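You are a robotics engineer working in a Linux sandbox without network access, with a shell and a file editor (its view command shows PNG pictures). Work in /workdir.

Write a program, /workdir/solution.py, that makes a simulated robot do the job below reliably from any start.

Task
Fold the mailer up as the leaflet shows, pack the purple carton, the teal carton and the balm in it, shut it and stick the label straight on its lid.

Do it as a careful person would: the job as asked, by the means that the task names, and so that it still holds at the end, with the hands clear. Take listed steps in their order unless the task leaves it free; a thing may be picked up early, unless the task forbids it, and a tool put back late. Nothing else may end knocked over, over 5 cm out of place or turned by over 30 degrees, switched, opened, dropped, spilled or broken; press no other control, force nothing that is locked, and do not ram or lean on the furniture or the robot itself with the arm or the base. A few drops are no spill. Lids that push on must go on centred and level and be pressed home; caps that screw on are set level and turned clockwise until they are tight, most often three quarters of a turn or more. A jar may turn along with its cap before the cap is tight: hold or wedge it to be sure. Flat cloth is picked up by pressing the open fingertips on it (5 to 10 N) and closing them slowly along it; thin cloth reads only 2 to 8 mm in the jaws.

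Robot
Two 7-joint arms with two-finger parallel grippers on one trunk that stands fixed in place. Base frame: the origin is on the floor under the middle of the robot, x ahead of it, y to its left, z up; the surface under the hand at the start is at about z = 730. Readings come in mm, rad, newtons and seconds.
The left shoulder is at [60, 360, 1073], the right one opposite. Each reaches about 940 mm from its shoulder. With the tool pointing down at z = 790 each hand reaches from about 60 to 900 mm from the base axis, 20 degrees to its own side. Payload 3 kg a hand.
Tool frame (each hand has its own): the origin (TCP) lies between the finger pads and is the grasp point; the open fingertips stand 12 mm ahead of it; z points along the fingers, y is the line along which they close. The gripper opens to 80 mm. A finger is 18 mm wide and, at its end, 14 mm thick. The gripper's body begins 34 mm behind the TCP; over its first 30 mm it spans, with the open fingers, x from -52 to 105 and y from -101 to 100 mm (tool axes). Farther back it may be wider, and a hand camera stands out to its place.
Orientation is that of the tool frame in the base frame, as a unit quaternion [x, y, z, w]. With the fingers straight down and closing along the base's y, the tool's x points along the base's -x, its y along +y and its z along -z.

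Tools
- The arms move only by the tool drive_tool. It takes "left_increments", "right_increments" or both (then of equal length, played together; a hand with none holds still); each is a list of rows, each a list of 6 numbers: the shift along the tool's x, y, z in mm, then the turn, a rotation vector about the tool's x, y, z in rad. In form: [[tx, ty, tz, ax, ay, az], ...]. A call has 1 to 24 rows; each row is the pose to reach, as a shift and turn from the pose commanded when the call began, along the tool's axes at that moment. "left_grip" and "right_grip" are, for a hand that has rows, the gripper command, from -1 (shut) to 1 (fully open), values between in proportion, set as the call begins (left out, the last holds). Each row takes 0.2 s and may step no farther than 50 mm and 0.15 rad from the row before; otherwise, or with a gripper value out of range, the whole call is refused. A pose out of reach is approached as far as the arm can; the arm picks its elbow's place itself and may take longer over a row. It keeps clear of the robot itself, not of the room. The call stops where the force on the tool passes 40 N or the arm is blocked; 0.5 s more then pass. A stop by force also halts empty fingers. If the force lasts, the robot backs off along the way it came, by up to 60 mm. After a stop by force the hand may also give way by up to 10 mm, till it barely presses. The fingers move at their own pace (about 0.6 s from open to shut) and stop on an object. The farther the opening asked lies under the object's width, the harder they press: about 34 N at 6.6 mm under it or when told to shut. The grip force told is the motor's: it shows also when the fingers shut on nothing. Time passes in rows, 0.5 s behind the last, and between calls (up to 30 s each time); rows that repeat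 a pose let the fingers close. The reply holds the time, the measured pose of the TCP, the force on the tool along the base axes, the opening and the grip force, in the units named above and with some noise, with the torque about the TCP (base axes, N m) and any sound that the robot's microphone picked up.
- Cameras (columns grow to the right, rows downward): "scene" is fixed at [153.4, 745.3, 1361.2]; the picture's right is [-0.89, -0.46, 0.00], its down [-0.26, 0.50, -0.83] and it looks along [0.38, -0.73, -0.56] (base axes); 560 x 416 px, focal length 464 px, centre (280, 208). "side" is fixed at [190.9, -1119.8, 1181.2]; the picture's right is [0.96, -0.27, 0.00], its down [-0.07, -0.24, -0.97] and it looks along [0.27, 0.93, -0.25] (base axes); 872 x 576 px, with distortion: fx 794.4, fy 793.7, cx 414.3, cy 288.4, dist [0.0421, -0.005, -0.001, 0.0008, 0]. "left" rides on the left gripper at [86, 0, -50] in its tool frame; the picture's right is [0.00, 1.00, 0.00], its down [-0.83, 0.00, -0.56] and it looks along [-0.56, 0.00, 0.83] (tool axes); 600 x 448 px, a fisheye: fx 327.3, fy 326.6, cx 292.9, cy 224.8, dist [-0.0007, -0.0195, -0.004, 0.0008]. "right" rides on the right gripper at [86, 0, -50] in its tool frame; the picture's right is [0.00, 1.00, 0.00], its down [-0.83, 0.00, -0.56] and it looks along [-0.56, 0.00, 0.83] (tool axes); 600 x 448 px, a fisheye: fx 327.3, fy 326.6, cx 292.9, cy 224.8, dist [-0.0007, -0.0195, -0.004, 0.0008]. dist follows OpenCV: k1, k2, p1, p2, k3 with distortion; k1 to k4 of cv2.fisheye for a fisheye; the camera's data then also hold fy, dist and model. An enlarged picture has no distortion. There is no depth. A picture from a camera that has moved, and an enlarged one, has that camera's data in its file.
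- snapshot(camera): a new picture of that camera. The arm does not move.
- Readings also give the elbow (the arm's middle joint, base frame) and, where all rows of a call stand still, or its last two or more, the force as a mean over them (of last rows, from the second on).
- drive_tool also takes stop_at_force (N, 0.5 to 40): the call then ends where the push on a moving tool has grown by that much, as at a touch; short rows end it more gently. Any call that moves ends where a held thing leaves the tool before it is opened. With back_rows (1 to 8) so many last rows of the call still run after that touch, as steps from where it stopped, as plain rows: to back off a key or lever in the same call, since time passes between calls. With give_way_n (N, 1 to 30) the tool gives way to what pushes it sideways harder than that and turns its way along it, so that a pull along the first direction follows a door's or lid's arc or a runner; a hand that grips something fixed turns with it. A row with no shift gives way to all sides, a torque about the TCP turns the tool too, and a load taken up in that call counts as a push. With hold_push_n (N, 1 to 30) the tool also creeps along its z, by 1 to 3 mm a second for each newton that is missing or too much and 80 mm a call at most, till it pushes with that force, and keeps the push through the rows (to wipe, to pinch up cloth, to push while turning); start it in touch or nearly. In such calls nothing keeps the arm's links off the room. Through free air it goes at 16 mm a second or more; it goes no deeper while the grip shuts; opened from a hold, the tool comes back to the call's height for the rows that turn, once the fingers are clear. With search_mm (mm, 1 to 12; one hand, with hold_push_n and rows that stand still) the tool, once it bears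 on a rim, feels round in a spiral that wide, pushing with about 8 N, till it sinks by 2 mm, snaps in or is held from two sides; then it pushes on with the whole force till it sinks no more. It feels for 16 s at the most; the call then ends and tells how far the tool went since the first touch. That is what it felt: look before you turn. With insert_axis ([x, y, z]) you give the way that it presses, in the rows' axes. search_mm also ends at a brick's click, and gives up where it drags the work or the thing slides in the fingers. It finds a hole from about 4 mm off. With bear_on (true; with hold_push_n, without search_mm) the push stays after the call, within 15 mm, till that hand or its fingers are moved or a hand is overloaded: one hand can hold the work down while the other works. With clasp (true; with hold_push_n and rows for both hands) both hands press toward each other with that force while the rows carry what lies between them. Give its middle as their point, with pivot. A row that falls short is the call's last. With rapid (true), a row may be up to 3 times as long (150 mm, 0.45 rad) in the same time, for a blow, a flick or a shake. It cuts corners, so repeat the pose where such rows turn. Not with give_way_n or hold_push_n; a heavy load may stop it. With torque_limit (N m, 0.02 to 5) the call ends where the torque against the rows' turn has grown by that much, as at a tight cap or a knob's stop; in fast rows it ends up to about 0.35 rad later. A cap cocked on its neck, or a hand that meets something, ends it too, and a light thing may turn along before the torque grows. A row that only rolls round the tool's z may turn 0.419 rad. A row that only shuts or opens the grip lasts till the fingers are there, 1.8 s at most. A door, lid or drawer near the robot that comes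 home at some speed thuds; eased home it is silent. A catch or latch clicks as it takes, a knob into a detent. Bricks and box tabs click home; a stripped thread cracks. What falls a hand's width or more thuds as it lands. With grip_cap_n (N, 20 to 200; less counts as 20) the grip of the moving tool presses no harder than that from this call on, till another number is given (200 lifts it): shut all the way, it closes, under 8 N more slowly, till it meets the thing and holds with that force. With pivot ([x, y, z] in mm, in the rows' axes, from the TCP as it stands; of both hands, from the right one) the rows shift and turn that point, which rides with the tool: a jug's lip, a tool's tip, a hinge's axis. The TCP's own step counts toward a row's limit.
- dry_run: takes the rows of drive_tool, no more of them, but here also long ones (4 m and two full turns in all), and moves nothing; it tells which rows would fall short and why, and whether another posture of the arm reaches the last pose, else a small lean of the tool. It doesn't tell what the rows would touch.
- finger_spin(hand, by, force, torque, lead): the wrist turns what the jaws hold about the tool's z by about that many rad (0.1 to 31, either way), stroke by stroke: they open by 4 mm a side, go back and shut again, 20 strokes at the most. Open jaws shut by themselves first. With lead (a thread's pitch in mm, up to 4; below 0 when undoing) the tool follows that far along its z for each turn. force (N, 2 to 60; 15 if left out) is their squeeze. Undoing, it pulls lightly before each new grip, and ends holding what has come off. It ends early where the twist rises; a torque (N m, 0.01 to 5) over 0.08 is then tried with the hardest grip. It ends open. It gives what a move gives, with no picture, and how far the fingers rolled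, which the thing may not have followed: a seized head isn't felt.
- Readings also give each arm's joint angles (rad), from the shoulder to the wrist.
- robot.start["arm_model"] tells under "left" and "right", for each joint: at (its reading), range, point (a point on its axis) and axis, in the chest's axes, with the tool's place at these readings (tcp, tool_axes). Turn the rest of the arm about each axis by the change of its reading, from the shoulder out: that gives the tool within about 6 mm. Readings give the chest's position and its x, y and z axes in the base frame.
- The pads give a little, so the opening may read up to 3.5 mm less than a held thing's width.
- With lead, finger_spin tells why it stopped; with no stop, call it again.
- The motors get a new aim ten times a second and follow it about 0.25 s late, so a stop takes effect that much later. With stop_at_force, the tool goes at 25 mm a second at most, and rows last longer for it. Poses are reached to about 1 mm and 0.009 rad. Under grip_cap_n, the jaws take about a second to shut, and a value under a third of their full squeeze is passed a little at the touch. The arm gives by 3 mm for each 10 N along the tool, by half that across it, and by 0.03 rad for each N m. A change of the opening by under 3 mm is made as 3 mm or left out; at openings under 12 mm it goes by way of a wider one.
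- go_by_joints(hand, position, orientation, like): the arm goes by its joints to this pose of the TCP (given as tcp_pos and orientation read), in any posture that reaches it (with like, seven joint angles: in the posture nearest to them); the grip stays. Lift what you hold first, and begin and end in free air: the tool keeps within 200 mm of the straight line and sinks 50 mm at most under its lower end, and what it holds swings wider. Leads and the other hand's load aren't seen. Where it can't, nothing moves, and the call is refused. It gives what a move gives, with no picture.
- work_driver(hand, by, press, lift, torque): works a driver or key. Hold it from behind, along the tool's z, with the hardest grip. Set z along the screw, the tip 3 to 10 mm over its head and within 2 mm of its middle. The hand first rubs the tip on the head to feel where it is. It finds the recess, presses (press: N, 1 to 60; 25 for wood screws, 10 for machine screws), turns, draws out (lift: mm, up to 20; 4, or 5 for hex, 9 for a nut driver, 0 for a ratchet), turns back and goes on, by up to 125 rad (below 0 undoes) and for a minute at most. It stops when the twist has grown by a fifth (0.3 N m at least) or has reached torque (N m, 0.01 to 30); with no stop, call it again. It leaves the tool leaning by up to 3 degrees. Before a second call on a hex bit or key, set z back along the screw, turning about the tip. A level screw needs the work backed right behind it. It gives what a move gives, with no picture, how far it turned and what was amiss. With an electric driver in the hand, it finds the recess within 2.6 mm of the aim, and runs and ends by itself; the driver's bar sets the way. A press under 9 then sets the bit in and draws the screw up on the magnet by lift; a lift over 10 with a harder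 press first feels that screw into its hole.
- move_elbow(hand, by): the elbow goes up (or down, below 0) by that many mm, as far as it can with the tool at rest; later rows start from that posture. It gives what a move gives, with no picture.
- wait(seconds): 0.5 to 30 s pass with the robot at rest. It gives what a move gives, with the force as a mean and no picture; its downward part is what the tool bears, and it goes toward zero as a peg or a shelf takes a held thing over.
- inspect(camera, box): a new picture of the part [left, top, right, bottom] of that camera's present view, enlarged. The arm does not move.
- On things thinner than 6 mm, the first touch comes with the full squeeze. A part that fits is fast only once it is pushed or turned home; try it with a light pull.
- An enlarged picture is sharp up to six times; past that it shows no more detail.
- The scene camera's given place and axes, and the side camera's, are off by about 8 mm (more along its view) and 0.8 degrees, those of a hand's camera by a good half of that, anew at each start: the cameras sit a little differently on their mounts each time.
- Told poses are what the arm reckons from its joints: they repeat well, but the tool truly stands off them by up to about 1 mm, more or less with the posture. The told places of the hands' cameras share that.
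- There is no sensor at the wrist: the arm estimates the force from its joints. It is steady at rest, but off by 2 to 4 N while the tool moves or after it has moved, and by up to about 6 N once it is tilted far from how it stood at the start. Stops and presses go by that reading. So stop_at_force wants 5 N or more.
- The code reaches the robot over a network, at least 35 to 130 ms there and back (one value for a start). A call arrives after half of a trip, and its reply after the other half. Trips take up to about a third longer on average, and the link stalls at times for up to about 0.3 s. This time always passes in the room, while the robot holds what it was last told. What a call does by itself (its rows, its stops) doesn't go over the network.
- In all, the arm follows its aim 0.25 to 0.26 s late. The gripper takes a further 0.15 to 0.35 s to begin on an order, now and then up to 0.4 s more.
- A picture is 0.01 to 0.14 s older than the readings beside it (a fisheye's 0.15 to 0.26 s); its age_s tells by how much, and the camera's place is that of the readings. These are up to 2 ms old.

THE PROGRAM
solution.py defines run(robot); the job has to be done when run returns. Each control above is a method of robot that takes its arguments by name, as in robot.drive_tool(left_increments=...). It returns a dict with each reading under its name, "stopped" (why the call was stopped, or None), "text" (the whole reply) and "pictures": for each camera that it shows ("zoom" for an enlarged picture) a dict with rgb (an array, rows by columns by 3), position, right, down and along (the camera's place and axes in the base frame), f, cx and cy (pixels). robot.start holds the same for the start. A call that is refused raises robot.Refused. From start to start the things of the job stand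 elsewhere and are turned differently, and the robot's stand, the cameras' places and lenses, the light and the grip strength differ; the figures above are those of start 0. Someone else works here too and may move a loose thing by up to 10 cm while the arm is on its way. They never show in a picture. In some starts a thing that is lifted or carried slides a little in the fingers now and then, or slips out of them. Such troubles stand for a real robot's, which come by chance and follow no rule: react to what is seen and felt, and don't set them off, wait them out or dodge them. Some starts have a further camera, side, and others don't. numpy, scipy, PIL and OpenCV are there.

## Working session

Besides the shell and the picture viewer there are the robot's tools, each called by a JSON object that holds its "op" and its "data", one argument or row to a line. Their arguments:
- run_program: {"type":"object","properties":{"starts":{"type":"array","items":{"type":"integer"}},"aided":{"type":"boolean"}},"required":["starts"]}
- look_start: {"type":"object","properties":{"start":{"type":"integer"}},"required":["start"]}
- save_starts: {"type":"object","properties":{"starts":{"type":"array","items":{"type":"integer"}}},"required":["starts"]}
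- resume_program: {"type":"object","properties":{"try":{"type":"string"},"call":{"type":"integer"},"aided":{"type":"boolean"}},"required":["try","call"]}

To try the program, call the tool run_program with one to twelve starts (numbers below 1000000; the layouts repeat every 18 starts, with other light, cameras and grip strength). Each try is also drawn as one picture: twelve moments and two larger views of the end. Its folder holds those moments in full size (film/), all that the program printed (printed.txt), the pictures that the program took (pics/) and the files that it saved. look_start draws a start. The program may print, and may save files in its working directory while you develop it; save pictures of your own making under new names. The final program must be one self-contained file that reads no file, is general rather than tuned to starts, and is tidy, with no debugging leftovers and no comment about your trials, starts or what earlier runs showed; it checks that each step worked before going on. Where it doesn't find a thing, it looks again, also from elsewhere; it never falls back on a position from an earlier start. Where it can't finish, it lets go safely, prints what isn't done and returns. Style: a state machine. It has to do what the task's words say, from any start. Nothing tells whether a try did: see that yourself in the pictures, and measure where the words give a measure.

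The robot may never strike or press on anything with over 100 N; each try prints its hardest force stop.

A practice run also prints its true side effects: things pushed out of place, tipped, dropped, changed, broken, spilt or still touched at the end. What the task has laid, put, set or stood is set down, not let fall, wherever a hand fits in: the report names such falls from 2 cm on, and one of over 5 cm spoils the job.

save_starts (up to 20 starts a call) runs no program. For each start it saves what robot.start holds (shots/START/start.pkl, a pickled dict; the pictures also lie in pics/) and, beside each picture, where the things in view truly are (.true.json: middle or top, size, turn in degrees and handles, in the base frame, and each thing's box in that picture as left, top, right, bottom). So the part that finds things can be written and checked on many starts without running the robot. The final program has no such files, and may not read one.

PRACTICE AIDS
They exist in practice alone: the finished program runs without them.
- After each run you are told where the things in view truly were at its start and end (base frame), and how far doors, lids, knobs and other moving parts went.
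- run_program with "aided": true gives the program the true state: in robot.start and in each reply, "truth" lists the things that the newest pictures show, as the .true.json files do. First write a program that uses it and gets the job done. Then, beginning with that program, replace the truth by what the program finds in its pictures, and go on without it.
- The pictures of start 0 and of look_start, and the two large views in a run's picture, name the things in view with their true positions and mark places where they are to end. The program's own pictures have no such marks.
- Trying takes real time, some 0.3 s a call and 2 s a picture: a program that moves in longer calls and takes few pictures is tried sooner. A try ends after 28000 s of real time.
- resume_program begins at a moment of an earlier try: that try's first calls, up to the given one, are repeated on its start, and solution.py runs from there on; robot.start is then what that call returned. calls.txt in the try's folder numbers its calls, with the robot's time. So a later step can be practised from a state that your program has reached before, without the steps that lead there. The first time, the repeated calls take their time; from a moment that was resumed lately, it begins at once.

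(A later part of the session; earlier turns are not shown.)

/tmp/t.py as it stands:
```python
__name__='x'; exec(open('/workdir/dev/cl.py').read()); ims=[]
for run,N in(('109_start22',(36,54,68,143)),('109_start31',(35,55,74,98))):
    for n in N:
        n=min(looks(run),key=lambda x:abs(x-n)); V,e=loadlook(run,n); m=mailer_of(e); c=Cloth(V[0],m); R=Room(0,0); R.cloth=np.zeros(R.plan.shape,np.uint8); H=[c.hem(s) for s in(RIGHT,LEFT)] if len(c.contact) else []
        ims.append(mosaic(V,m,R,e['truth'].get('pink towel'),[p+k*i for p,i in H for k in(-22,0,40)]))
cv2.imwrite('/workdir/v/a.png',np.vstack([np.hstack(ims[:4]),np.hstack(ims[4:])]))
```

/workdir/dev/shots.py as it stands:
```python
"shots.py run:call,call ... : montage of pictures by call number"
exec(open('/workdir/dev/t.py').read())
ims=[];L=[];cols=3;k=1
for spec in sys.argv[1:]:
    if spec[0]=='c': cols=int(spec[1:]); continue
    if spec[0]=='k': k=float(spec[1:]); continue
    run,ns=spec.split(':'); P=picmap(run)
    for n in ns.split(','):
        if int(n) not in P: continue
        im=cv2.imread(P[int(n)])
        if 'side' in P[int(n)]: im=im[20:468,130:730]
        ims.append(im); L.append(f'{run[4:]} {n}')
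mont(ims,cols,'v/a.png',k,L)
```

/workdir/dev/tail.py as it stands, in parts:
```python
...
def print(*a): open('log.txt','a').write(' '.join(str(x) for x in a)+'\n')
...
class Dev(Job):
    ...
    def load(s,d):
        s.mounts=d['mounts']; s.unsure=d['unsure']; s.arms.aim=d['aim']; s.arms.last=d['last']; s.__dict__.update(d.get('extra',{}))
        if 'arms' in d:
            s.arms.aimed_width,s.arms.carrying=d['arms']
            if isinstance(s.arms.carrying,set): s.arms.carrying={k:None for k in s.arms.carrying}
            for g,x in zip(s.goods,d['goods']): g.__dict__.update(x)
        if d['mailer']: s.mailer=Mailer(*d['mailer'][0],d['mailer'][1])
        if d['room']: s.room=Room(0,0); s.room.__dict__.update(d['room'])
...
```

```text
truly, at the start (base frame, mm): mailer middle [452.0, 220.0, 732.0], turned 18.0 degrees; purple carton middle [682.0, -126.0, 749.0], turned -138.0 degrees; mailer inside top [450.0, 223.0, 733.0], turned 18.0 degrees; teal carton middle [646.0, -83.0, 749.0], turned -140.0 degrees; balm middle [610.0, -40.0, 747.0], turned -143.0 degrees; label middle [395.0, -143.0, 805.0], turned -112.0 degrees; swatch stick middle [629.0, -318.0, 748.0], turned 89.0 degrees; swatch stick middle [663.0, -318.0, 748.0], turned 90.0 degrees; swatch stick middle [591.0, -318.0, 748.0], turned 91.0 degrees; swatch stick middle [696.0, -318.0, 748.0], turned 91.0 degrees; swatch stick middle [558.0, -318.0, 748.0], turned 90.0 degrees; stick rest middle [610.0, -320.0, 737.0], turned -90.0 degrees; swatch stick middle [524.0, -318.0, 748.0], turned 89.0 degrees; mailer right outer wall middle [575.0, 259.0, 732.0], turned to -0.3 degrees (shut 90.0, open 0.0); mailer right front ear middle [596.0, 170.0, 732.0], turned to -0.0 degrees (shut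 90.0, open 0.0); mailer front wall middle [480.0, 131.0, 732.0], turned to -0.0 degrees (shut 90.0, open 0.0)
truly, at the end (base frame, mm): label middle [457.0, 125.0, 794.0], turned -90.0 degrees; mailer left wall top middle [454.0, 237.0, 795.0], turned to 83.3 degrees (shut 90.0, open 0.0); mailer right wall top middle [455.0, 47.0, 795.0], turned to 81.3 degrees (shut 90.0, open 0.0); mailer left lid wing middle [455.0, 229.0, 769.0], turned to 90.1 degrees (shut 90.0, open 0.0); label feeder middle [430.0, -157.0, 767.0], turned -112.0 degrees; mailer left outer wall middle [454.0, 241.0, 763.0], turned to 89.6 degrees (shut 90.0, open 0.0); mailer right lid wing middle [456.0, 56.0, 769.0], turned to 92.0 degrees (shut 90.0, open 0.0); mailer right outer wall middle [455.0, 44.0, 763.0], turned to 89.6 degrees (shut 90.0, open 0.0); mailer left inner wall middle [454.0, 234.0, 764.0], turned to 96.0 degrees (shut 90.0, open 0.0); mailer right inner wall middle [455.0, 51.0, 765.0], turned to 98.0 degrees (shut 90.0, open 0.0); mailer lid middle [455.0, 142.0, 792.0], turned to 91.5 degrees (shut 90.0, open 0.0); goods board middle [646.0, -83.0, 733.0], turned -140.0 degrees; mailer back wall middle [516.0, 142.0, 763.0], turned to 90.7 degrees (shut 90.0, open 0.0); mailer tuck flap middle [396.0, 142.0, 762.0], turned to 88.1 degrees (shut 90.0, open 0.0); mailer front wall middle [393.0, 142.0, 763.0], turned to 89.4 degrees (shut 90.0, open 0.0); pink towel middle [526.0, 561.0, 754.0], its own corners [[561.0, 631.0, 733.0], [435.0, 640.0, 733.0], [465.0, 601.0, 772.0], [663.0, 493.0, 734.0]], 24% lying open
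truly, parts that move: mailer right outer wall turns from 90 (shut) to 0 (open) degrees: -0.3 at the start, -0.3 to 90.4 on the way, 89.6 at the end; mailer right front ear turns from 90 (shut) to 0 (open) degrees: -0 at the start, -25.6 to 139.3 on the way, 89.5 at the end; mailer front wall turns from 90 (shut) to 0 (open) degrees: -0 at the start, -0 to 145.6 on the way, 89.4 at the end; mailer back wall turns from 90 (shut) to 0 (open) degrees: 0.7 at the start, -0 to 139.8 on the way, 90.7 at the end; mailer left back ear turns from 90 (shut) to 0 (open) degrees: 0 at the start, -10.3 to 139.9 on the way, 89.6 at the end; mailer lid turns from 90 (shut) to 0 (open) degrees: 1.2 at the start, -140 to 91.5 on the way, 91.5 at the end; mailer left outer wall turns from 90 (shut) to 0 (open) degrees: 0.2 at the start, -1.8 to 90.4 on the way, 89.6 at the end; mailer left lid wing turns from 90 (shut) to 0 (open) degrees: -0 at the start, -0 to 172 on the way, 90.1 at the end

start 259: the program ran to its end; ended at 813 s after 479 calls; force stops 0; side effects: none; picture: runs/127_start259/film.png
truly, at the start (base frame, mm): mailer middle [431.0, 128.0, 731.0], turned -104.0 degrees; purple carton middle [702.0, -55.0, 749.0], turned -11.0 degrees; mailer inside top [435.0, 127.0, 733.0], turned -104.0 degrees; teal carton middle [689.0, -111.0, 749.0], turned -13.0 degrees; balm middle [677.0, -165.0, 747.0], turned -16.0 degrees; label middle [449.0, -166.0, 805.0], turned -117.0 degrees; mailer left lid wing middle [638.0, 189.0, 731.0], turned to 0.0 degrees (shut 90.0, open 0.0); mailer left back ear middle [550.0, 224.0, 731.0], turned to 0.0 degrees (shut 90.0, open 0.0); mailer lid middle [610.0, 82.0, 731.0], turned to 0.0 degrees (shut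 90.0, open 0.0); mailer back wall middle [521.0, 105.0, 731.0], turned to -0.0 degrees (shut 90.0, open 0.0); mailer left outer wall middle [463.0, 254.0, 731.0], turned to 0.0 degrees (shut 90.0, open 0.0); mailer left wall top middle [471.0, 287.0, 731.0], turned to 0.0 degrees (shut 90.0, open 0.0); mailer tuck flap middle [695.0, 61.0, 731.0], turned to -0.0 degrees (shut 90.0, open 0.0); label feeder middle [483.0, -183.0, 767.0], turned -117.0 degrees; mailer left inner wall middle [480.0, 321.0, 731.0], turned to 0.0 degrees (shut 90.0, open 0.0); swatch stick middle [608.0, -368.0, 748.0], turned 90.0 degrees
truly, at the end (base frame, mm): mailer middle [454.0, 131.0, 731.0], turned -89.0 degrees; label middle [458.0, 114.0, 794.0], turned -90.0 degrees; mailer right wall top middle [455.0, 36.0, 795.0], turned to 86.8 degrees (shut 90.0, open 0.0); mailer left wall top middle [453.0, 226.0, 795.0], turned to 86.0 degrees (shut 90.0, open 0.0); label feeder middle [483.0, -184.0, 767.0], turned -117.0 degrees; mailer right outer wall middle [455.0, 32.0, 763.0], turned to 89.6 degrees (shut 90.0, open 0.0); mailer right lid wing middle [456.0, 46.0, 769.0], turned to 95.1 degrees (shut 90.0, open 0.0); mailer left lid wing middle [454.0, 218.0, 769.0], turned to 89.5 degrees (shut 90.0, open 0.0); mailer left outer wall middle [453.0, 229.0, 763.0], turned to 89.6 degrees (shut 90.0, open 0.0); mailer right inner wall middle [455.0, 39.0, 764.0], turned to 92.6 degrees (shut 90.0, open 0.0); mailer left inner wall middle [453.0, 222.0, 764.0], turned to 93.3 degrees (shut 90.0, open 0.0); mailer lid middle [455.0, 131.0, 792.0], turned to 91.5 degrees (shut 90.0, open 0.0); pink towel middle [556.0, 482.0, 752.0], its own corners [[614.0, 573.0, 733.0], [502.0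, 499.0, 733.0], [430.0, 429.0, 733.0], [725.0, 494.0, 733.0]], 32% lying open; mailer back wall middle [515.0, 131.0, 763.0], turned to 90.7 degrees (shut 90.0, open 0.0); mailer front wall middle [393.0, 130.0, 763.0], turned to 89.4 degrees (shut 90.0, open 0.0); goods board middle [689.0, -111.0, 733.0], turned -13.0 degrees
truly, parts that move: mailer left lid wing turns from 90 (shut) to 0 (open) degrees: 0 at the start, 0 to 170.9 on the way, 89.5 at the end; mailer left back ear turns from 90 (shut) to 0 (open) degrees: 0 at the start, -10 to 140.3 on the way, 89.6 at the end; mailer lid turns from 90 (shut) to 0 (open) degrees: 0 at the start, -140 to 91.5 on the way, 91.5 at the end; mailer back wall turns from 90 (shut) to 0 (open) degrees: -0 at the start, -0 to 139.6 on the way, 90.7 at the end; mailer left outer wall turns from 90 (shut) to 0 (open) degrees: 0 at the start, 0 to 90.4 on the way, 89.6 at the end; mailer left wall top turns from 90 (shut) to 0 (open) degrees: 0 at the start, -0.2 to 98.2 on the way, 86 at the end; mailer tuck flap turns from 90 (shut) to 0 (open) degrees: -0 at the start, -0 to 127.9 on the way, 88.1 at the end; mailer left inner wall turns from 90 (shut) to 0 (open) degrees: 0 at the start, 0 to 102.3 on the way, 93.3 at the end

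start 260: the program ran to its end; ended at 804 s after 498 calls; force stops 0; side effects: none; picture: runs/127_start260/film.png
truly, at the start (base frame, mm): mailer middle [404.0, 192.0, 731.0], turned -79.0 degrees; purple carton middle [751.0, -213.0, 749.0], turned -114.0 degrees; mailer inside top [408.0, 193.0, 733.0], turned -79.0 degrees; teal carton middle [700.0, -188.0, 749.0], turned -116.0 degrees; balm middle [649.0, -163.0, 747.0], turned -119.0 degrees; label middle [370.0, -193.0, 805.0], turned -63.0 degrees; mailer lid middle [586.0, 226.0, 731.0], turned to 0.0 degrees (shut 90.0, open 0.0); mailer tuck flap middle [672.0, 242.0, 731.0], turned to -0.0 degrees (shut 90.0, open 0.0); mailer right lid wing middle [607.0, 118.0, 731.0], turned to 0.0 degrees (shut 90.0, open 0.0); mailer back wall middle [496.0, 209.0, 731.0], turned to -0.0 degrees (shut 90.0, open 0.0); mailer left lid wing middle [566.0, 335.0, 731.0], turned to 0.0 degrees (shut 90.0, open 0.0); leaflet middle [856.0, 201.0, 863.0], turned -80.0 degrees; mailer right back ear middle [517.0, 89.0, 731.0], turned to 0.0 degrees (shut 90.0, open 0.0); mailer left back ear middle [472.0, 329.0, 731.0], turned to 0.0 degrees (shut 90.0, open 0.0); swatch stick middle [608.0, -368.0, 748.0], turned 90.0 degrees; swatch stick middle [574.0, -368.0, 748.0], turned 89.0 degrees
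truly, at the end (base frame, mm): label middle [448.0, 94.0, 794.0], turned -90.0 degrees; mailer left wall top middle [448.0, 207.0, 795.0], turned to 82.4 degrees (shut 90.0, open 0.0); mailer right wall top middle [447.0, 17.0, 795.0], turned to 80.8 degrees (shut 90.0, open 0.0); label feeder middle [404.0, -175.0, 767.0], turned -63.0 degrees; mailer left lid wing middle [449.0, 199.0, 769.0], turned to 89.7 degrees (shut 90.0, open 0.0); mailer left outer wall middle [448.0, 211.0, 763.0], turned to 89.6 degrees (shut 90.0, open 0.0); mailer right outer wall middle [447.0, 14.0, 763.0], turned to 89.6 degrees (shut 90.0, open 0.0); mailer right lid wing middle [448.0, 27.0, 769.0], turned to 93.6 degrees (shut 90.0, open 0.0); mailer left inner wall middle [448.0, 204.0, 764.0], turned to 96.9 degrees (shut 90.0, open 0.0); mailer right inner wall middle [447.0, 21.0, 765.0], turned to 98.5 degrees (shut 90.0, open 0.0); mailer lid middle [448.0, 112.0, 792.0], turned to 91.5 degrees (shut 90.0, open 0.0); pink towel middle [558.0, 485.0, 753.0], its own corners [[614.0, 573.0, 733.0], [502.0, 499.0, 732.0], [433.0, 427.0, 733.0], [725.0, 494.0, 733.0]], 31% lying open; mailer back wall middle [509.0, 112.0, 763.0], turned to 90.7 degrees (shut 90.0, open 0.0); mailer front wall middle [386.0, 113.0, 763.0], turned to 89.4 degrees (shut 90.0, open 0.0); goods board middle [700.0, -188.0, 733.0], turned -116.0 degrees; swatch stick middle [574.0, -368.0, 748.0], turned 89.0 degrees
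truly, parts that move: mailer lid turns from 90 (shut) to 0 (open) degrees: 0 at the start, -140 to 91.5 on the way, 91.5 at the end; mailer tuck flap turns from 90 (shut) to 0 (open) degrees: -0 at the start, -0 to 125.9 on the way, 88.1 at the end; mailer right lid wing turns from 90 (shut) to 0 (open) degrees: 0 at the start, 0 to 170.8 on the way, 93.6 at the end; mailer back wall turns from 90 (shut) to 0 (open) degrees: -0 at the start, -0 to 138.6 on the way, 90.7 at the end; mailer left lid wing turns from 90 (shut) to 0 (open) degrees: 0 at the start, 0 to 170.5 on the way, 89.7 at the end; mailer right back ear turns from 90 (shut) to 0 (open) degrees: 0 at the start, -7.8 to 140 on the way, 89.6 at the end; mailer left back ear turns from 90 (shut) to 0 (open) degrees: 0 at the start, -7.8 to 139.8 on the way, 89.6 at the end; mailer left outer wall turns from 90 (shut) to 0 (open) degrees: 0 at the start, -1.3 to 90.4 on the way, 89.6 at the end

start 264: the program ran to its end; ended at 867 s after 523 calls; force stops 0; side effects: none; picture: runs/127_start264/film.png
truly, at the start (base frame, mm): mailer middle [495.0, 188.0, 731.0], turned -66.0 degrees; purple carton middle [752.0, -180.0, 749.0], turned -146.0 degrees; mailer inside top [498.0, 189.0, 733.0], turned -66.0 degrees; teal carton middle [722.0, -132.0, 749.0], turned -148.0 degrees; balm middle [693.0, -84.0, 747.0], turned -151.0 degrees; label middle [419.0, -147.0, 805.0], turned -108.0 degrees; swatch stick middle [624.0, -318.0, 748.0], turned 89.0 degrees; swatch stick middle [658.0, -318.0, 748.0], turned 90.0 degrees; swatch stick middle [691.0, -318.0, 748.0], turned 91.0 degrees; swatch stick middle [729.0, -318.0, 748.0], turned 89.0 degrees; stick rest middle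 [710.0, -320.0, 737.0], turned -90.0 degrees; label feeder middle [455.0, -159.0, 767.0], turned -108.0 degrees; swatch stick middle [763.0, -318.0, 748.0], turned 90.0 degrees; swatch stick middle [796.0, -318.0, 748.0], turned 91.0 degrees; mailer back wall middle [580.0, 225.0, 731.0], turned to -0.0 degrees (shut 90.0, open 0.0); goods board middle [722.0, -132.0, 733.0], turned -148.0 degrees
truly, at the end (base frame, mm): mailer middle [453.0, 142.0, 731.0], turned -91.0 degrees; label middle [455.0, 123.0, 794.0], turned -90.0 degrees; mailer left wall top middle [454.0, 237.0, 795.0], turned to 83.7 degrees (shut 90.0, open 0.0); mailer right wall top middle [452.0, 46.0, 795.0], turned to 84.8 degrees (shut 90.0, open 0.0); label feeder middle [455.0, -159.0, 767.0], turned -108.0 degrees; mailer left lid wing middle [455.0, 229.0, 769.0], turned to 89.7 degrees (shut 90.0, open 0.0); mailer left outer wall middle [454.0, 240.0, 763.0], turned to 89.6 degrees (shut 90.0, open 0.0); mailer left inner wall middle [454.0, 233.0, 764.0], turned to 95.6 degrees (shut 90.0, open 0.0); mailer right outer wall middle [452.0, 43.0, 763.0], turned to 89.6 degrees (shut 90.0, open 0.0); mailer right lid wing middle [453.0, 57.0, 769.0], turned to 94.8 degrees (shut 90.0, open 0.0); mailer right inner wall middle [452.0, 50.0, 764.0], turned to 94.6 degrees (shut 90.0, open 0.0); mailer lid middle [454.0, 142.0, 792.0], turned to 91.5 degrees (shut 90.0, open 0.0); mailer back wall middle [514.0, 141.0, 763.0], turned to 90.7 degrees (shut 90.0, open 0.0); mailer front wall middle [391.0, 142.0, 763.0], turned to 89.5 degrees (shut 90.0, open 0.0); pink towel middle [608.0, 535.0, 753.0], its own corners [[664.0, 623.0, 733.0], [552.0, 549.0, 732.0], [489.0, 489.0, 733.0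], [775.0, 544.0, 733.0]], 30% lying open; goods board middle [722.0, -132.0, 733.0], turned -148.0 degrees
truly, parts that move: mailer back wall turns from 90 (shut) to 0 (open) degrees: -0 at the start, -0 to 138.8 on the way, 90.7 at the end; mailer left front ear turns from 90 (shut) to 0 (open) degrees: -0 at the start, -8.9 to 137.5 on the way, 89.5 at the end; mailer left outer wall turns from 90 (shut) to 0 (open) degrees: 0 at the start, -0.1 to 90.4 on the way, 89.6 at the end; mailer left wall top turns from 90 (shut) to 0 (open) degrees: 0 at the start, -0.2 to 98.6 on the way, 83.7 at the end; mailer left inner wall turns from 90 (shut) to 0 (open) degrees: 0 at the start, 0 to 103.5 on the way, 95.6 at the end; mailer front wall turns from 90 (shut) to 0 (open) degrees: 0 at the start, 0 to 144.7 on the way, 89.5 at the end; mailer left back ear turns from 90 (shut) to 0 (open) degrees: 0 at the start, -8.2 to 140.4 on the way, 89.6 at the end; mailer right front ear turns from 90 (shut) to 0 (open) degrees: -0 at the start, -22.9 to 137.1 on the way, 89.5 at the end

start 266: the program ran to its end; ended at 889 s after 532 calls; force stops 0; side effects: none; picture: runs/127_start266/film.png
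truly, at the start (base frame, mm): mailer middle [461.0, 299.0, 732.0], turned -52.0 degrees; purple carton middle [698.0, -56.0, 749.0], turned -72.0 degrees; mailer inside top [464.0, 301.0, 733.0], turned -52.0 degrees; teal carton middle [643.0, -71.0, 749.0], turned -75.0 degrees; balm middle [589.0, -86.0, 747.0], turned -78.0 degrees; label middle [331.0, -57.0, 805.0], turned -100.0 degrees; swatch stick middle [592.0, -268.0, 748.0], turned 91.0 degrees; swatch stick middle [629.0, -268.0, 748.0], turned 89.0 degrees; swatch stick middle [558.0, -268.0, 748.0], turned 90.0 degrees; swatch stick middle [663.0, -268.0, 748.0], turned 90.0 degrees; swatch stick middle [524.0, -268.0, 748.0], turned 89.0 degrees; stick rest middle [610.0, -270.0, 737.0], turned -90.0 degrees; swatch stick middle [697.0, -268.0, 748.0], turned 91.0 degrees; goods board middle [643.0, -71.0, 733.0], turned -75.0 degrees; binding post middle [685.0, -395.0, 764.0], turned -90.0 degrees; label feeder middle [369.0, -64.0, 767.0], turned -100.0 degrees
truly, at the end (base frame, mm): label middle [456.0, 153.0, 794.0], turned -91.0 degrees; mailer left wall top middle [456.0, 264.0, 795.0], turned to 83.1 degrees (shut 90.0, open 0.0); mailer right wall top middle [452.0, 74.0, 795.0], turned to 81.0 degrees (shut 90.0, open 0.0); mailer left lid wing middle [456.0, 256.0, 769.0], turned to 89.9 degrees (shut 90.0, open 0.0); mailer left outer wall middle [456.0, 268.0, 763.0], turned to 89.6 degrees (shut 90.0, open 0.0); mailer right outer wall middle [452.0, 71.0, 763.0], turned to 89.6 degrees (shut 90.0, open 0.0); mailer right lid wing middle [453.0, 84.0, 769.0], turned to 94.4 degrees (shut 90.0, open 0.0); mailer left inner wall middle [455.0, 261.0, 764.0], turned to 96.2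 degrees (shut 90.0, open 0.0); mailer right inner wall middle [452.0, 78.0, 765.0], turned to 98.3 degrees (shut 90.0, open 0.0); label feeder middle [369.0, -64.0, 767.0], turned -100.0 degrees; mailer lid middle [455.0, 169.0, 792.0], turned to 91.5 degrees (shut 90.0, open 0.0); goods board middle [643.0, -71.0, 733.0], turned -75.0 degrees; mailer back wall middle [515.0, 168.0, 763.0], turned to 90.7 degrees (shut 90.0, open 0.0); mailer tuck flap middle [395.0, 170.0, 762.0], turned to 88.1 degrees (shut 90.0, open 0.0); mailer front wall middle [392.0, 170.0, 763.0], turned to 89.4 degrees (shut 90.0, open 0.0); pink towel middle [517.0, 583.0, 751.0], its own corners [[563.0, 674.0, 733.0], [452.0, 599.0, 733.0], [389.0, 524.0, 741.0], [678.0, 602.0, 733.0]], 31% lying open
truly, parts that move: mailer front wall turns from 90 (shut) to 0 (open) degrees: 0 at the start, 0 to 145.8 on the way, 89.4 at the end; mailer left front ear turns from 90 (shut) to 0 (open) degrees: 0 at the start, -10.6 to 139.3 on the way, 89.5 at the end; mailer left outer wall turns from 90 (shut) to 0 (open) degrees: 0 at the start, -0.2 to 90.4 on the way, 89.6 at the end; mailer right front ear turns from 90 (shut) to 0 (open) degrees: 0 at the start, -26 to 137.6 on the way, 89.5 at the end; mailer back wall turns from 90 (shut) to 0 (open) degrees: -0 at the start, -0 to 139.6 on the way, 90.7 at the end; mailer left wall top turns from 90 (shut) to 0 (open) degrees: -0 at the start, -0.2 to 98.3 on the way, 83.1 at the end; mailer right outer wall turns from 90 (shut) to 0 (open) degrees: 0 at the start, -1.9 to 90.4 on the way, 89.6 at the end; mailer left back ear turns from 90 (shut) to 0 (open) degrees: 0 at the start, -10 to 139.3 on the way, 89.6 at the end

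start 269: the program ran to its end; ended at 897 s after 536 calls; force stops 1, the hardest at 40 N; side effects: none; picture: runs/127_start269/film.png
truly, at the start (base frame, mm): mailer middle [495.0, 203.0, 732.0], turned -117.0 degrees; purple carton middle [672.0, -160.0, 749.0], turned -152.0 degrees; mailer inside top [498.0, 201.0, 733.0], turned -117.0 degrees; teal carton middle [647.0, -109.0, 749.0], turned -154.0 degrees; balm middle [622.0, -58.0, 747.0], turned -157.0 degrees; label middle [383.0, -168.0, 805.0], turned -62.0 degrees; mailer left front ear middle [469.0, 353.0, 732.0], turned to 0.4 degrees (shut 90.0, open 0.0); mailer front wall middle [412.0, 245.0, 732.0], turned to 0.0 degrees (shut 90.0, open 0.0); mailer left outer wall middle [554.0, 319.0, 732.0], turned to 0.1 degrees (shut 90.0, open 0.0); mailer left wall top middle [570.0, 350.0, 732.0], turned to 0.8 degrees (shut 90.0, open 0.0); mailer left inner wall middle [585.0, 380.0, 733.0], turned to 0.7 degrees (shut 90.0, open 0.0); mailer left back ear middle [632.0, 270.0, 732.0], turned to 0.1 degrees (shut 90.0, open 0.0); mailer back wall middle [578.0, 160.0, 732.0], turned to -0.0 degrees (shut 90.0, open 0.0); label feeder middle [417.0, -150.0, 767.0], turned -62.0 degrees; mailer right front ear middle [358.0, 135.0, 732.0], turned to 0.5 degrees (shut 90.0, open 0.0); swatch stick middle [574.0, -318.0, 748.0], turned 89.0 degrees
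truly, at the end (base frame, mm): mailer middle [453.0, 130.0, 731.0], turned -91.0 degrees; label middle [456.0, 114.0, 794.0], turned -91.0 degrees; mailer right wall top middle [452.0, 35.0, 795.0], turned to 80.7 degrees (shut 90.0, open 0.0); mailer left wall top middle [454.0, 225.0, 795.0], turned to 81.1 degrees (shut 90.0, open 0.0); label feeder middle [417.0, -150.0, 767.0], turned -62.0 degrees; mailer right outer wall middle [452.0, 32.0, 763.0], turned to 89.6 degrees (shut 90.0, open 0.0); mailer left lid wing middle [455.0, 217.0, 769.0], turned to 89.6 degrees (shut 90.0, open 0.0); mailer right lid wing middle [453.0, 46.0, 769.0], turned to 95.6 degrees (shut 90.0, open 0.0); mailer left outer wall middle [454.0, 229.0, 763.0], turned to 89.6 degrees (shut 90.0, open 0.0); mailer right inner wall middle [452.0, 39.0, 765.0], turned to 98.6 degrees (shut 90.0, open 0.0); mailer left inner wall middle [454.0, 222.0, 765.0], turned to 98.1 degrees (shut 90.0, open 0.0); mailer lid middle [454.0, 130.0, 792.0], turned to 91.5 degrees (shut 90.0, open 0.0); mailer back wall middle [514.0, 130.0, 763.0], turned to 90.7 degrees (shut 90.0, open 0.0); goods board middle [647.0, -109.0, 733.0], turned -154.0 degrees; mailer front wall middle [392.0, 131.0, 763.0], turned to 89.4 degrees (shut 90.0, open 0.0); pink towel middle [557.0, 533.0, 752.0], its own corners [[614.0, 623.0, 733.0], [502.0, 549.0, 732.0], [432.0, 477.0, 733.0], [725.0, 544.0, 733.0]], 32% lying open
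truly, parts that move: mailer left front ear turns from 90 (shut) to 0 (open) degrees: 0.4 at the start, -9.8 to 138.3 on the way, 89.5 at the end; mailer front wall turns from 90 (shut) to 0 (open) degrees: 0 at the start, 0 to 145.2 on the way, 89.4 at the end; mailer left outer wall turns from 90 (shut) to 0 (open) degrees: 0.1 at the start, -0.1 to 90.4 on the way, 89.6 at the end; mailer left wall top turns from 90 (shut) to 0 (open) degrees: 0.8 at the start, -0.2 to 98.4 on the way, 81.1 at the end; mailer left inner wall turns from 90 (shut) to 0 (open) degrees: 0.7 at the start, 0.1 to 104.1 on the way, 98.1 at the end; mailer left back ear turns from 90 (shut) to 0 (open) degrees: 0.1 at the start, -8.8 to 139.8 on the way, 89.6 at the end; mailer back wall turns from 90 (shut) to 0 (open) degrees: -0 at the start, -0 to 139 on the way, 90.7 at the end; mailer right front ear turns from 90 (shut) to 0 (open) degrees: 0.5 at the start, -24.4 to 137.7 on the way, 89.5 at the end
```

```bash
cd /workdir; sed -n '/pick 0/,$p' runs/127_start265/log.txt | cut -c1-200 | head -50; grep -h "^[a-z]" runs/127*/log.txt | sort | uniq -c; grep "   !" runs/127*/log.txt | grep -v click | cut -c1-200; for r in runs/127_*; do echo -n "$(grep -c confirm $r/moves.txt) "; done
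```

```text
[457 703s/1938] make_room shutting pick 0
   see 470 [459.2 149.8 -0.1] s0.93 d0.4 err[-0.8 2.8 -0.1]
[470 718s/1960] pick 0
[482 737s/1979] lay_in 0
[490 749s/2000] pick 0
   packed purple carton True (array([0.9, -42.8, 16.0]), 180.0, 0)
[493 751s/2004] pick 1
[504 768s/2022] lay_in 1
[512 780s/2042] pick 1
   packed teal carton True (array([0.8, 0.2, 16.0]), -180.0, 0)
[515 782s/2045] pick 2
[526 799s/2062] lay_in 2
   ! 527 lay_in 639 stopped in row 21 (right hand): the held thing left the tool; the commanded pose is now the measured one
   shot 529
lay_in: the arm was stopped: stopped in row 21 (right hand): the held thing left the tool; the commanded pose is now the measured one
   see 536 [459.5 149.4 0.1] s0.95 d0.5 err[-0.5 2.4 0.1]
[536 812s/2081] lay_in 2
[538 816s/2084] pick 2
   packed balm False (array([3.4, -164.4, 11.0]), 178.0, 0)
   see 568 [458.3 201.6 0.0] s0.93 d0.4 err[-0.7 2.6 0.0]
[568 861s/2137] pick 2
   packed balm False (array([4.5, -216.6, 11.0]), 178.0, 0)
   shot 597
pick: the balm is not in the fingers
   see 604 [458.0 201.9 0.1] s0.94 d0.5 err[-1.0 2.9 0.1]
[604 914s/2193] pick 2
   packed balm False (array([4.7, -216.9, 11.0]), 178.0, 0)
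   shot 633
pick: the balm is not in the fingers
   see 641 [458.4 201.8 -0.2] s0.94 d0.4 err[-0.6 2.8 -0.2]
[641 970s/2252] pick 2
   packed balm False (array([5.1, -216.8, 11.0]), 178.0, 0)
   shot 670
pick: the balm is not in the fingers
   see 677 [458.5 201.9 -0.0] s0.93 d0.4 err[-0.5 2.9 -0.0]
[677 1024s/2308] pick 2
   packed balm False (array([4.6, -216.9, 11.0]), 178.0, 0)
   shot 706
pick: the balm is not in the fingers
Not done: pick, and the steps after it.
   towel [[559.0, 535.0, 753.0]] [[547.0, 559.0, 758.0]]
END [710 1072s/2359]
      1 lay_in: the arm was stopped: stopped in row 21 (right hand): the held thing left the tool; the commanded pose is now the measured one
      1 lay_in: the arm was stopped: stopped in row 4 (right hand): the held thing left the tool; the commanded pose is now the measured one
      1 lay_in: the arm was stopped: stopped in row 7 (right hand): the held thing left the tool; the commanded pose is now the measured one
      4 pick: the balm is not in the fingers
runs/127_start252/log.txt:   ! 257 roll_side 538 stopped in row 7 (right hand): the force on the tool passed its limit at 40 N (the readings are from after the stop); the commanded pose is now the mea
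runs/127_start256/log.txt:   ! 82 unhook_cloth 249 stopped in row 7 (left hand): the force on the tool changed by as much as was asked; the commanded pose now lies on the row's line, as far along as t
runs/127_start256/log.txt:   ! 398 roll_side 534 stopped in row 1 (left hand): the force on the tool passed its limit at 40 N (the readings are from after the stop); the commanded pose is now the meas
runs/127_start256/log.txt:   ! 400 roll_side 538 stopped in row 7 (right hand): the force on the tool passed its limit at 40 N (the readings are from after the stop); the commanded pose is now the mea
runs/127_start263/log.txt:   ! 82 unhook_cloth 249 stopped in row 7 (left hand): the force on the tool changed by as much as was asked; the commanded pose now lies on the row's line, as far along as t
runs/127_start263/log.txt:   ! 521 lay_in 639 stopped in row 4 (right hand): the held thing left the tool; the commanded pose is now the measured one
runs/127_start264/log.txt:   ! 347 lay_in 639 stopped in row 7 (right hand): the held thing left the tool; the commanded pose is now the measured one
runs/127_start265/log.txt:   ! 50 unhook_cloth 253 stopped in row 2 (right hand): the force on the tool passed its limit at 40 N (the readings are from after the stop); the commanded pose is now the m
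runs/127_start265/log.txt:   ! 53 unhook_cloth 253 stopped in row 2 (right hand): the force on the tool passed its limit at 40 N (the readings are from after the stop); the commanded pose is now the m
runs/127_start265/log.txt:   ! 527 lay_in 639 stopped in row 21 (right hand): the held thing left the tool; the commanded pose is now the measured one
runs/127_start269/log.txt:   ! 210 crease_side 502 stopped in row 2 (left hand): the force on the tool passed its limit at 40 N (the readings are from after the stop); the commanded pose is now the me
0 0 0 0 0 0 0 0 0 0 2 1 
```

```bash
cd /workdir && sed -n '/left the tool/,$p' runs/127_start265/moves.txt | grep -v pictures | head -62 | cut -c1-130
```

```text
527 804 lay_in 639  R[8 -125 110] F[1 -2 0] w1.2 stopped in row 21 (right hand): the held thing left the tool; the commanded pose 
530 805 release 45  R[8 -124 110] F[1 -1 0] w30.0
531 806 release 49  R[7 -125 188] F[0 0 -3] w30.0
532 809 withdraw 117  L[39 200 260] F[0 1 1] w80.0 R[41 -200 260] F[0 0 -1] w80.0
533 811 withdraw 120  R[41 -200 260] F[0 0 0] w80.0 q[0.49, 0.05, 0.13, 2.2, -0.01, 0.89, -0.78]
537 814 lay_in 644  R[40 -200 260] F[0 -1 0] w32.8
538 816 lay_in 645  R[40 -200 331] F[1 -1 -1] w32.8
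539 818 stand_by 125  L[20 411 308] F[0 1 0] w80.0
540 822 packed 604  R[10 0 195] F[0 0 0] w80.0
   share balm 0.00
543 826 packed 604  R[10 -40 195] F[1 1 -1] w80.0
   share balm 0.00
546 830 approach 593  R[220 -311 278] F[-1 0 0] w80.0
   rect [603.7 -334.1 -8.0] 0.19
   rect [601.2 -334.6 -2.0] 0.22
   rect [885.2 -365.5 -30.0] 0.10
   rect [886.1 -367.0 -26.0] 0.10
   rect [856.7 -465.7 -37.0] 0.11
   rect [858.7 -463.5 -43.0] 0.12
549 836 approach 593  R[221 -311 279] F[0 0 -1] w80.0
   rect [467.8 -18.8 -2.0] 0.33
   rect [467.3 -18.8 -1.0] 0.49
   grasp balm 758.0 [4.3 -3.8 -179.0] [463.0, -15.0, 741.0]
552 842 approach 595  R[8 -168 118] F[0 0 0] w42.4
   rect [465.0 -13.2 -3.0] 0.36
   grasp balm 758.0 [2.0 1.8 -181.0] [463.0, -15.0, 741.0]
555 847 slide_box 366  L[39 272 261] F[0 1 0] w80.0 R[-63 -32 110] F[0 0 1] w42.4
559 850 slide_box 367  R[-63 -32 40] F[1 -1 1] w42.4
560 852 slide_box 368  R[-63 -32 40] F[0 -1 2] w2.8
561 854 slide_box 369  R[-62 20 40] F[1 -3 -1] w2.8
562 855 slide_box 371  R[-63 -32 40] F[1 -2 -1] w30.0
563 856 slide_box 371  R[-63 -32 120] F[0 -2 -2] w30.0
564 859 withdraw 117  L[39 200 260] F[1 1 1] w80.0 R[39 -200 260] F[0 0 0] w79.6
565 860 withdraw 120  L[40 200 260] F[1 1 1] w80.0 q[-0.09, -0.23, -0.01, 2.52, -0.0, 0.85, -1.49]
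569 863 stand_by 125  L[22 359 308] F[1 -1 -1] w80.0
570 867 packed 604  R[10 0 195] F[0 0 -1] w79.6
   share balm 0.00
573 871 packed 604  R[10 -40 195] F[1 0 0] w79.6
   share balm 0.00
576 875 approach 593  R[222 -311 278] F[0 1 0] w79.6
   rect [601.1 -333.0 -1.0] 0.24
   rect [601.1 -332.5 1.0] 0.24
   rect [668.3 -266.1 4.0] 0.37
   rect [669.6 -268.0 8.0] 0.33
   rect [891.6 -361.3 -30.0] 0.10
   rect [887.8 -361.2 -25.0] 0.10
579 881 approach 593  R[222 -310 278] F[1 -1 -1] w79.6
   rect [477.2 -18.5 -1.0] 0.30
   rect [473.2 -18.5 0.0] 0.23
   rect [668.9 -64.4 -78.0] 0.10
   rect [669.8 -64.1 -76.0] 0.10
   rect [433.2 -14.0 -36.0] 0.09
   rect [433.1 -13.3 -36.0] 0.09
582 888 approach 593  R[102 -310 278] F[1 1 -1] w79.6
   rect [601.1 -330.5 0.0] 0.15
   rect [601.1 -329.0 0.0] 0.15
   rect [642.6 -276.8 24.0] 0.16
   rect [642.9 -273.9 24.0] 0.14
   rect [702.2 -328.6 -1.0] 0.17
   rect [702.7 -329.1 0.0] 0.17
585 894 approach 593  R[262 -311 278] F[0 0 -1] w79.6
   rect [468.7 -16.3 -2.0] 0.37
```

```bash
cd /workdir && sed -n '/^585 /,/^598 /p' runs/127_start265/moves.txt | grep -v pictures | cut -c1-130; python dev/shots.py 127_start265:548,551,554,578,581,587,590,593 c4 k0.75; for r in 263 264; do grep -A12 "left the tool" runs/127_start$r/log.txt | grep "packed\|^\[" | cut -c1-100;  grep "left the tool" runs/127_start$r/moves.txt | cut -c1-80; done
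```

```text
585 894 approach 593  R[262 -311 278] F[0 0 -1] w79.6
   rect [468.7 -16.3 -2.0] 0.37
   rect [467.7 -16.3 -2.0] 0.56
   grasp balm 758.0 [4.7 -1.3 -180.0] [463.0, -15.0, 741.0]
588 899 approach 595  R[9 -218 117] F[0 0 -1] w41.6
   rect [464.4 -13.1 -3.0] 0.49
   grasp balm 758.0 [1.4 1.9 -181.0] [463.0, -15.0, 741.0]
591 901 pick 625  R[6 -215 52] F[0 0 0] w41.6
   rect [463.9 -12.6 -2.0] 0.46
594 904 pick 627  R[8 -217 26] F[-4 -6 22] w41.6
595 906 pick 628  R[8 -217 26] F[-4 -6 21] w0.0
598 907 release 45  R[8 -217 26] F[-4 -7 20] w30.0
[529 794s/1981] lay_in 1
[531 798s/1984] pick 1
   packed teal carton False (array([174.9, -280.0, 19.0]), -90.0, 0)
[549 826s/2012] lay_in 1
[557 837s/2031] pick 1
   packed teal carton True (array([3.9, -0.4, 16.0]), -180.0, 0)
[560 840s/2034] pick 2
[577 866s/2059] lay_in 2
[585 878s/2077] pick 2
   packed balm True (array([4.1, 40.6, 14.0]), -180.0, 0)
[588 880s/2080] make_room shutting crease_tuck
521 788 lay_in 639  R[174 -276 110] F[0 1 2] w11.2 stopped in row 4 (right hand)
[355 597s/1153] lay_in 1
[357 600s/1155] pick 1
   packed teal carton False (array([228.5, -277.8, 19.0]), -159.0, 90)
[375 626s/1183] lay_in 1
[383 638s/1200] pick 1
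   packed teal carton True (array([1.8, -1.2, 16.0]), 180.0, 90)
[386 641s/1205] pick 2
[397 655s/1219] lay_in 2
[405 666s/1239] pick 2
   packed balm True (array([2.5, 42.8, 14.0]), 180.0, 0)
[408 669s/1242] make_room shutting crease_tuck
347 591 lay_in 639  R[173 -232 110] F[1 0 0] w0.0 stopped in row 7 (right hand):
```

View /workdir/v/a.png

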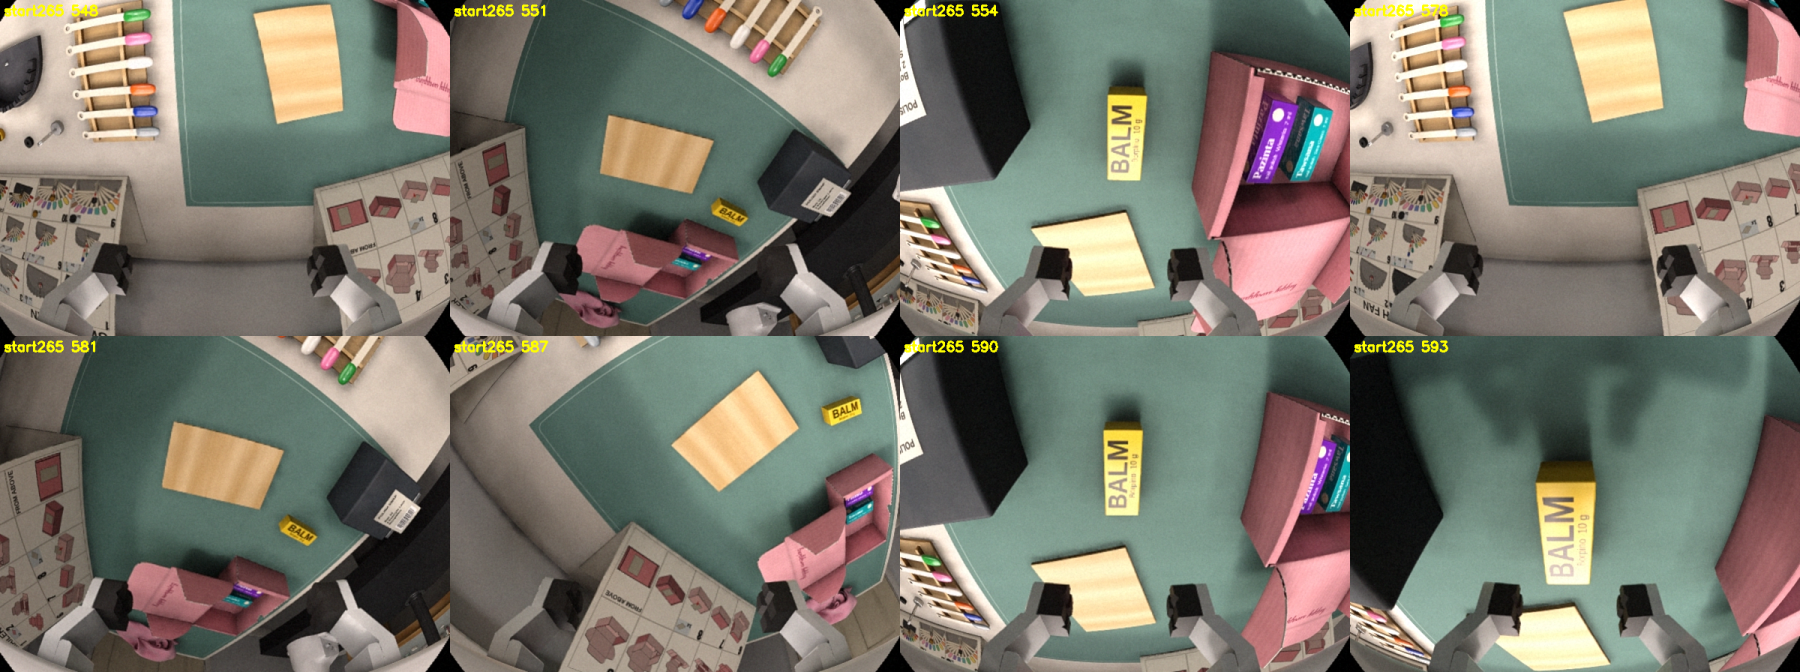

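```bash
cd /workdir && cat src/a_geometry.py | sed -n 1,200p | grep -v "^$" | head -130; sed -n 1,25p src/b_card.py; python - <<'E'
import pickle
PL=pickle.load(open('/workdir/data/places.pkl','rb'))
tr=PL[13][2]
for k in ('label feeder','label','goods board','balm','teal carton'): print({a:b for a,b in tr[k].items() if a not in('box',)})
print([ (n,'label feeder' in PL[n][2]) for n in PL])
E
```

```text
"""Folds a cardboard mailer, packs three goods in it, shuts it and labels its lid.
Lengths are in mm and angles in degrees. The mailer's frame lies on the table under the middle
of its base: u points from the front wall to the lid, v to the left and z up.
"""
import math
import re
from collections import Counter
from itertools import product
import cv2
import numpy as np
from scipy.spatial.transform import Rotation
# ---------------------------------------------------------------------------------- geometry
TABLE = 730.0
LEFT, RIGHT = 1, -1
HAND = {LEFT: "left", RIGHT: "right"}
TIP = np.array([0.0, 0.0, 12.0])  # middle of the fingertips in the tool frame
FINGER = 13.2  # thickness of a fingertip
inv = np.linalg.inv
def sin(a):
    return math.sin(math.radians(a))
def cos(a):
    return math.cos(math.radians(a))
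def wrap(a):
    return (a + 180) % 360 - 180
def heading(a):
    return np.array([cos(a), sin(a)])
def bearing(way):
    return math.degrees(math.atan2(way[1], way[0]))
def unit(vector):
    return vector / np.linalg.norm(vector)
def spin(axis, a):
    """Rotation matrix of a degrees about a unit axis."""
    return cv2.Rodrigues(math.radians(a) * np.array(axis, float))[0]
def frame(place=(0, 0, 0), turn=None):
    pose = np.eye(4)
    pose[:3, 3] = place
    if turn is not None:
        pose[:3, :3] = turn
    return pose
def on_table(x, y, yaw, z=TABLE):
    return frame([x, y, z], spin((0, 0, 1), yaw))
def put(turn, point, place):
    """The pose with this orientation that has its own `point` at `place`."""
    return frame(np.asarray(place, float) - turn @ np.asarray(point, float), turn)
def about(axis, point, a):
    return put(spin(axis, a), point, point)
def up(pose, z):
    return frame([0, 0, z]) @ pose
def drawn_back(pose, distance):
    return pose @ frame([0, 0, -distance])
def downward(yaw, lean_u=0.0, lean_v=0.0):
    """Fingers down; at yaw 0 they close along v. The wrist leans toward +u and +v."""
    return spin((0, 1, 0), lean_u) @ spin((1, 0, 0), -lean_v) @ spin((0, 0, 1), yaw) @ np.diag([-1.0, 1, -1])
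def twist(pose):
    """The yaw of a hand, within the range that the wrists can turn through."""
    return (math.degrees(math.atan2(-pose[0, 1], pose[1, 1])) + 135) % 360 - 135
def moved(pose, points):
    return np.asarray(points, float) @ pose[:3, :3].T + pose[:3, 3]
def rotvec(turn):
    return Rotation.from_matrix(turn).as_rotvec()
def apart(a, b):
    """Distance and angle (rad) between two poses."""
    return np.linalg.norm(a[:3, 3] - b[:3, 3]), np.linalg.norm(rotvec(a[:3, :3].T @ b[:3, :3]))
def between(a, b, t):
    turn = cv2.Rodrigues(rotvec(a[:3, :3].T @ b[:3, :3]) * t)[0]
    return frame(a[:3, 3] + (b[:3, 3] - a[:3, 3]) * t, a[:3, :3] @ turn)
def rectangle(u0, u1, v0, v1):
    return [(u0, v0), (u1, v0), (u1, v1), (u0, v1)]
def along_outline(polygon, step):
    """Points along a polygon's sides, and the outward normal at each."""
    polygon = np.array(polygon, float)
    if cv2.contourArea(polygon.astype(np.float32), oriented=True) < 0:
        polygon = polygon[::-1]
    points, normals = [], []
    for a, b in zip(polygon, np.roll(polygon, -1, 0)):
        length = np.linalg.norm(b - a)
        n = max(1, round(length / step))
        points += [a + (b - a) * (i + 0.5) / n for i in range(n)]
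        normals += [np.array([b[1] - a[1], a[0] - b[0]]) / length] * n
    return np.array(points), np.array(normals)
def inside_outline(polygon, step, margin=0.0):
    """A grid of points that lie at least `margin` inside a polygon."""
    polygon = np.array(polygon, np.float32)
    low, high = polygon.min(0), polygon.max(0)
    axes = [np.linspace(a, b, 2 * max(1, round((b - a) / step)) + 1)[1::2] for a, b in zip(low, high)]
    return np.array([(u, v) for u in axes[0] for v in axes[1]
                     if cv2.pointPolygonTest(polygon, (float(u), float(v)), True) >= margin]).reshape(-1, 2)
def at_height(points, z):
    return np.column_stack([points, np.full(len(points), float(z))])

# ------------------------------------------------------------------------- the mailer's model

CARD = 3.0  # thickness of the board
HALF_DEPTH, HALF_WIDTH = 61.5, 98.4  # the base's hinges
EAR_HINGE, WING_HINGE, LID_HINGE, TUCK_HINGE = 95.0, 87.0, 124.0, 244.0
FRONT, BACK = -1, 1
WALL = {FRONT: "front", BACK: "back"}


class Panel:
    """A stiff piece of the blank, drawn flat, with the crease that joins it to its parent."""

    def __init__(self, parent, hinge, axis, outline):
        self.parent, self.outline = parent, outline
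        self.hinge, self.axis = np.array([*hinge, CARD / 2]), np.array([*axis, 0.0])
        self.rim, self.outward = along_outline(outline, 7)
        self.face = inside_outline(outline, 16, 3)


def cut_panels():
    notch = [(-124, 11), (-116.5, 7.5), (-113.5, 0), (-116.5, -7.5), (-124, -11)]
    tuck_side = [(244, 82.5), (278, 82), (287, 80), (294, 74.5), (298.5, 67.5), (300.5, 59)]
    ear = [(64, 95), (122, 95), (119.5, 126.5), (106.5, 151.3), (67.5, 151.3), (64, 148)]
    wing = [(126, 87), (131, 101), (142, 115), (158, 129), (177.5, 140), (219, 140), (236.5, 87)]Traceback (most recent call last):
  File "<stdin>", line 2, in <module>
AttributeError: Can't get attribute 'Plan' on <module '__main__' from '<stdin>'>
```

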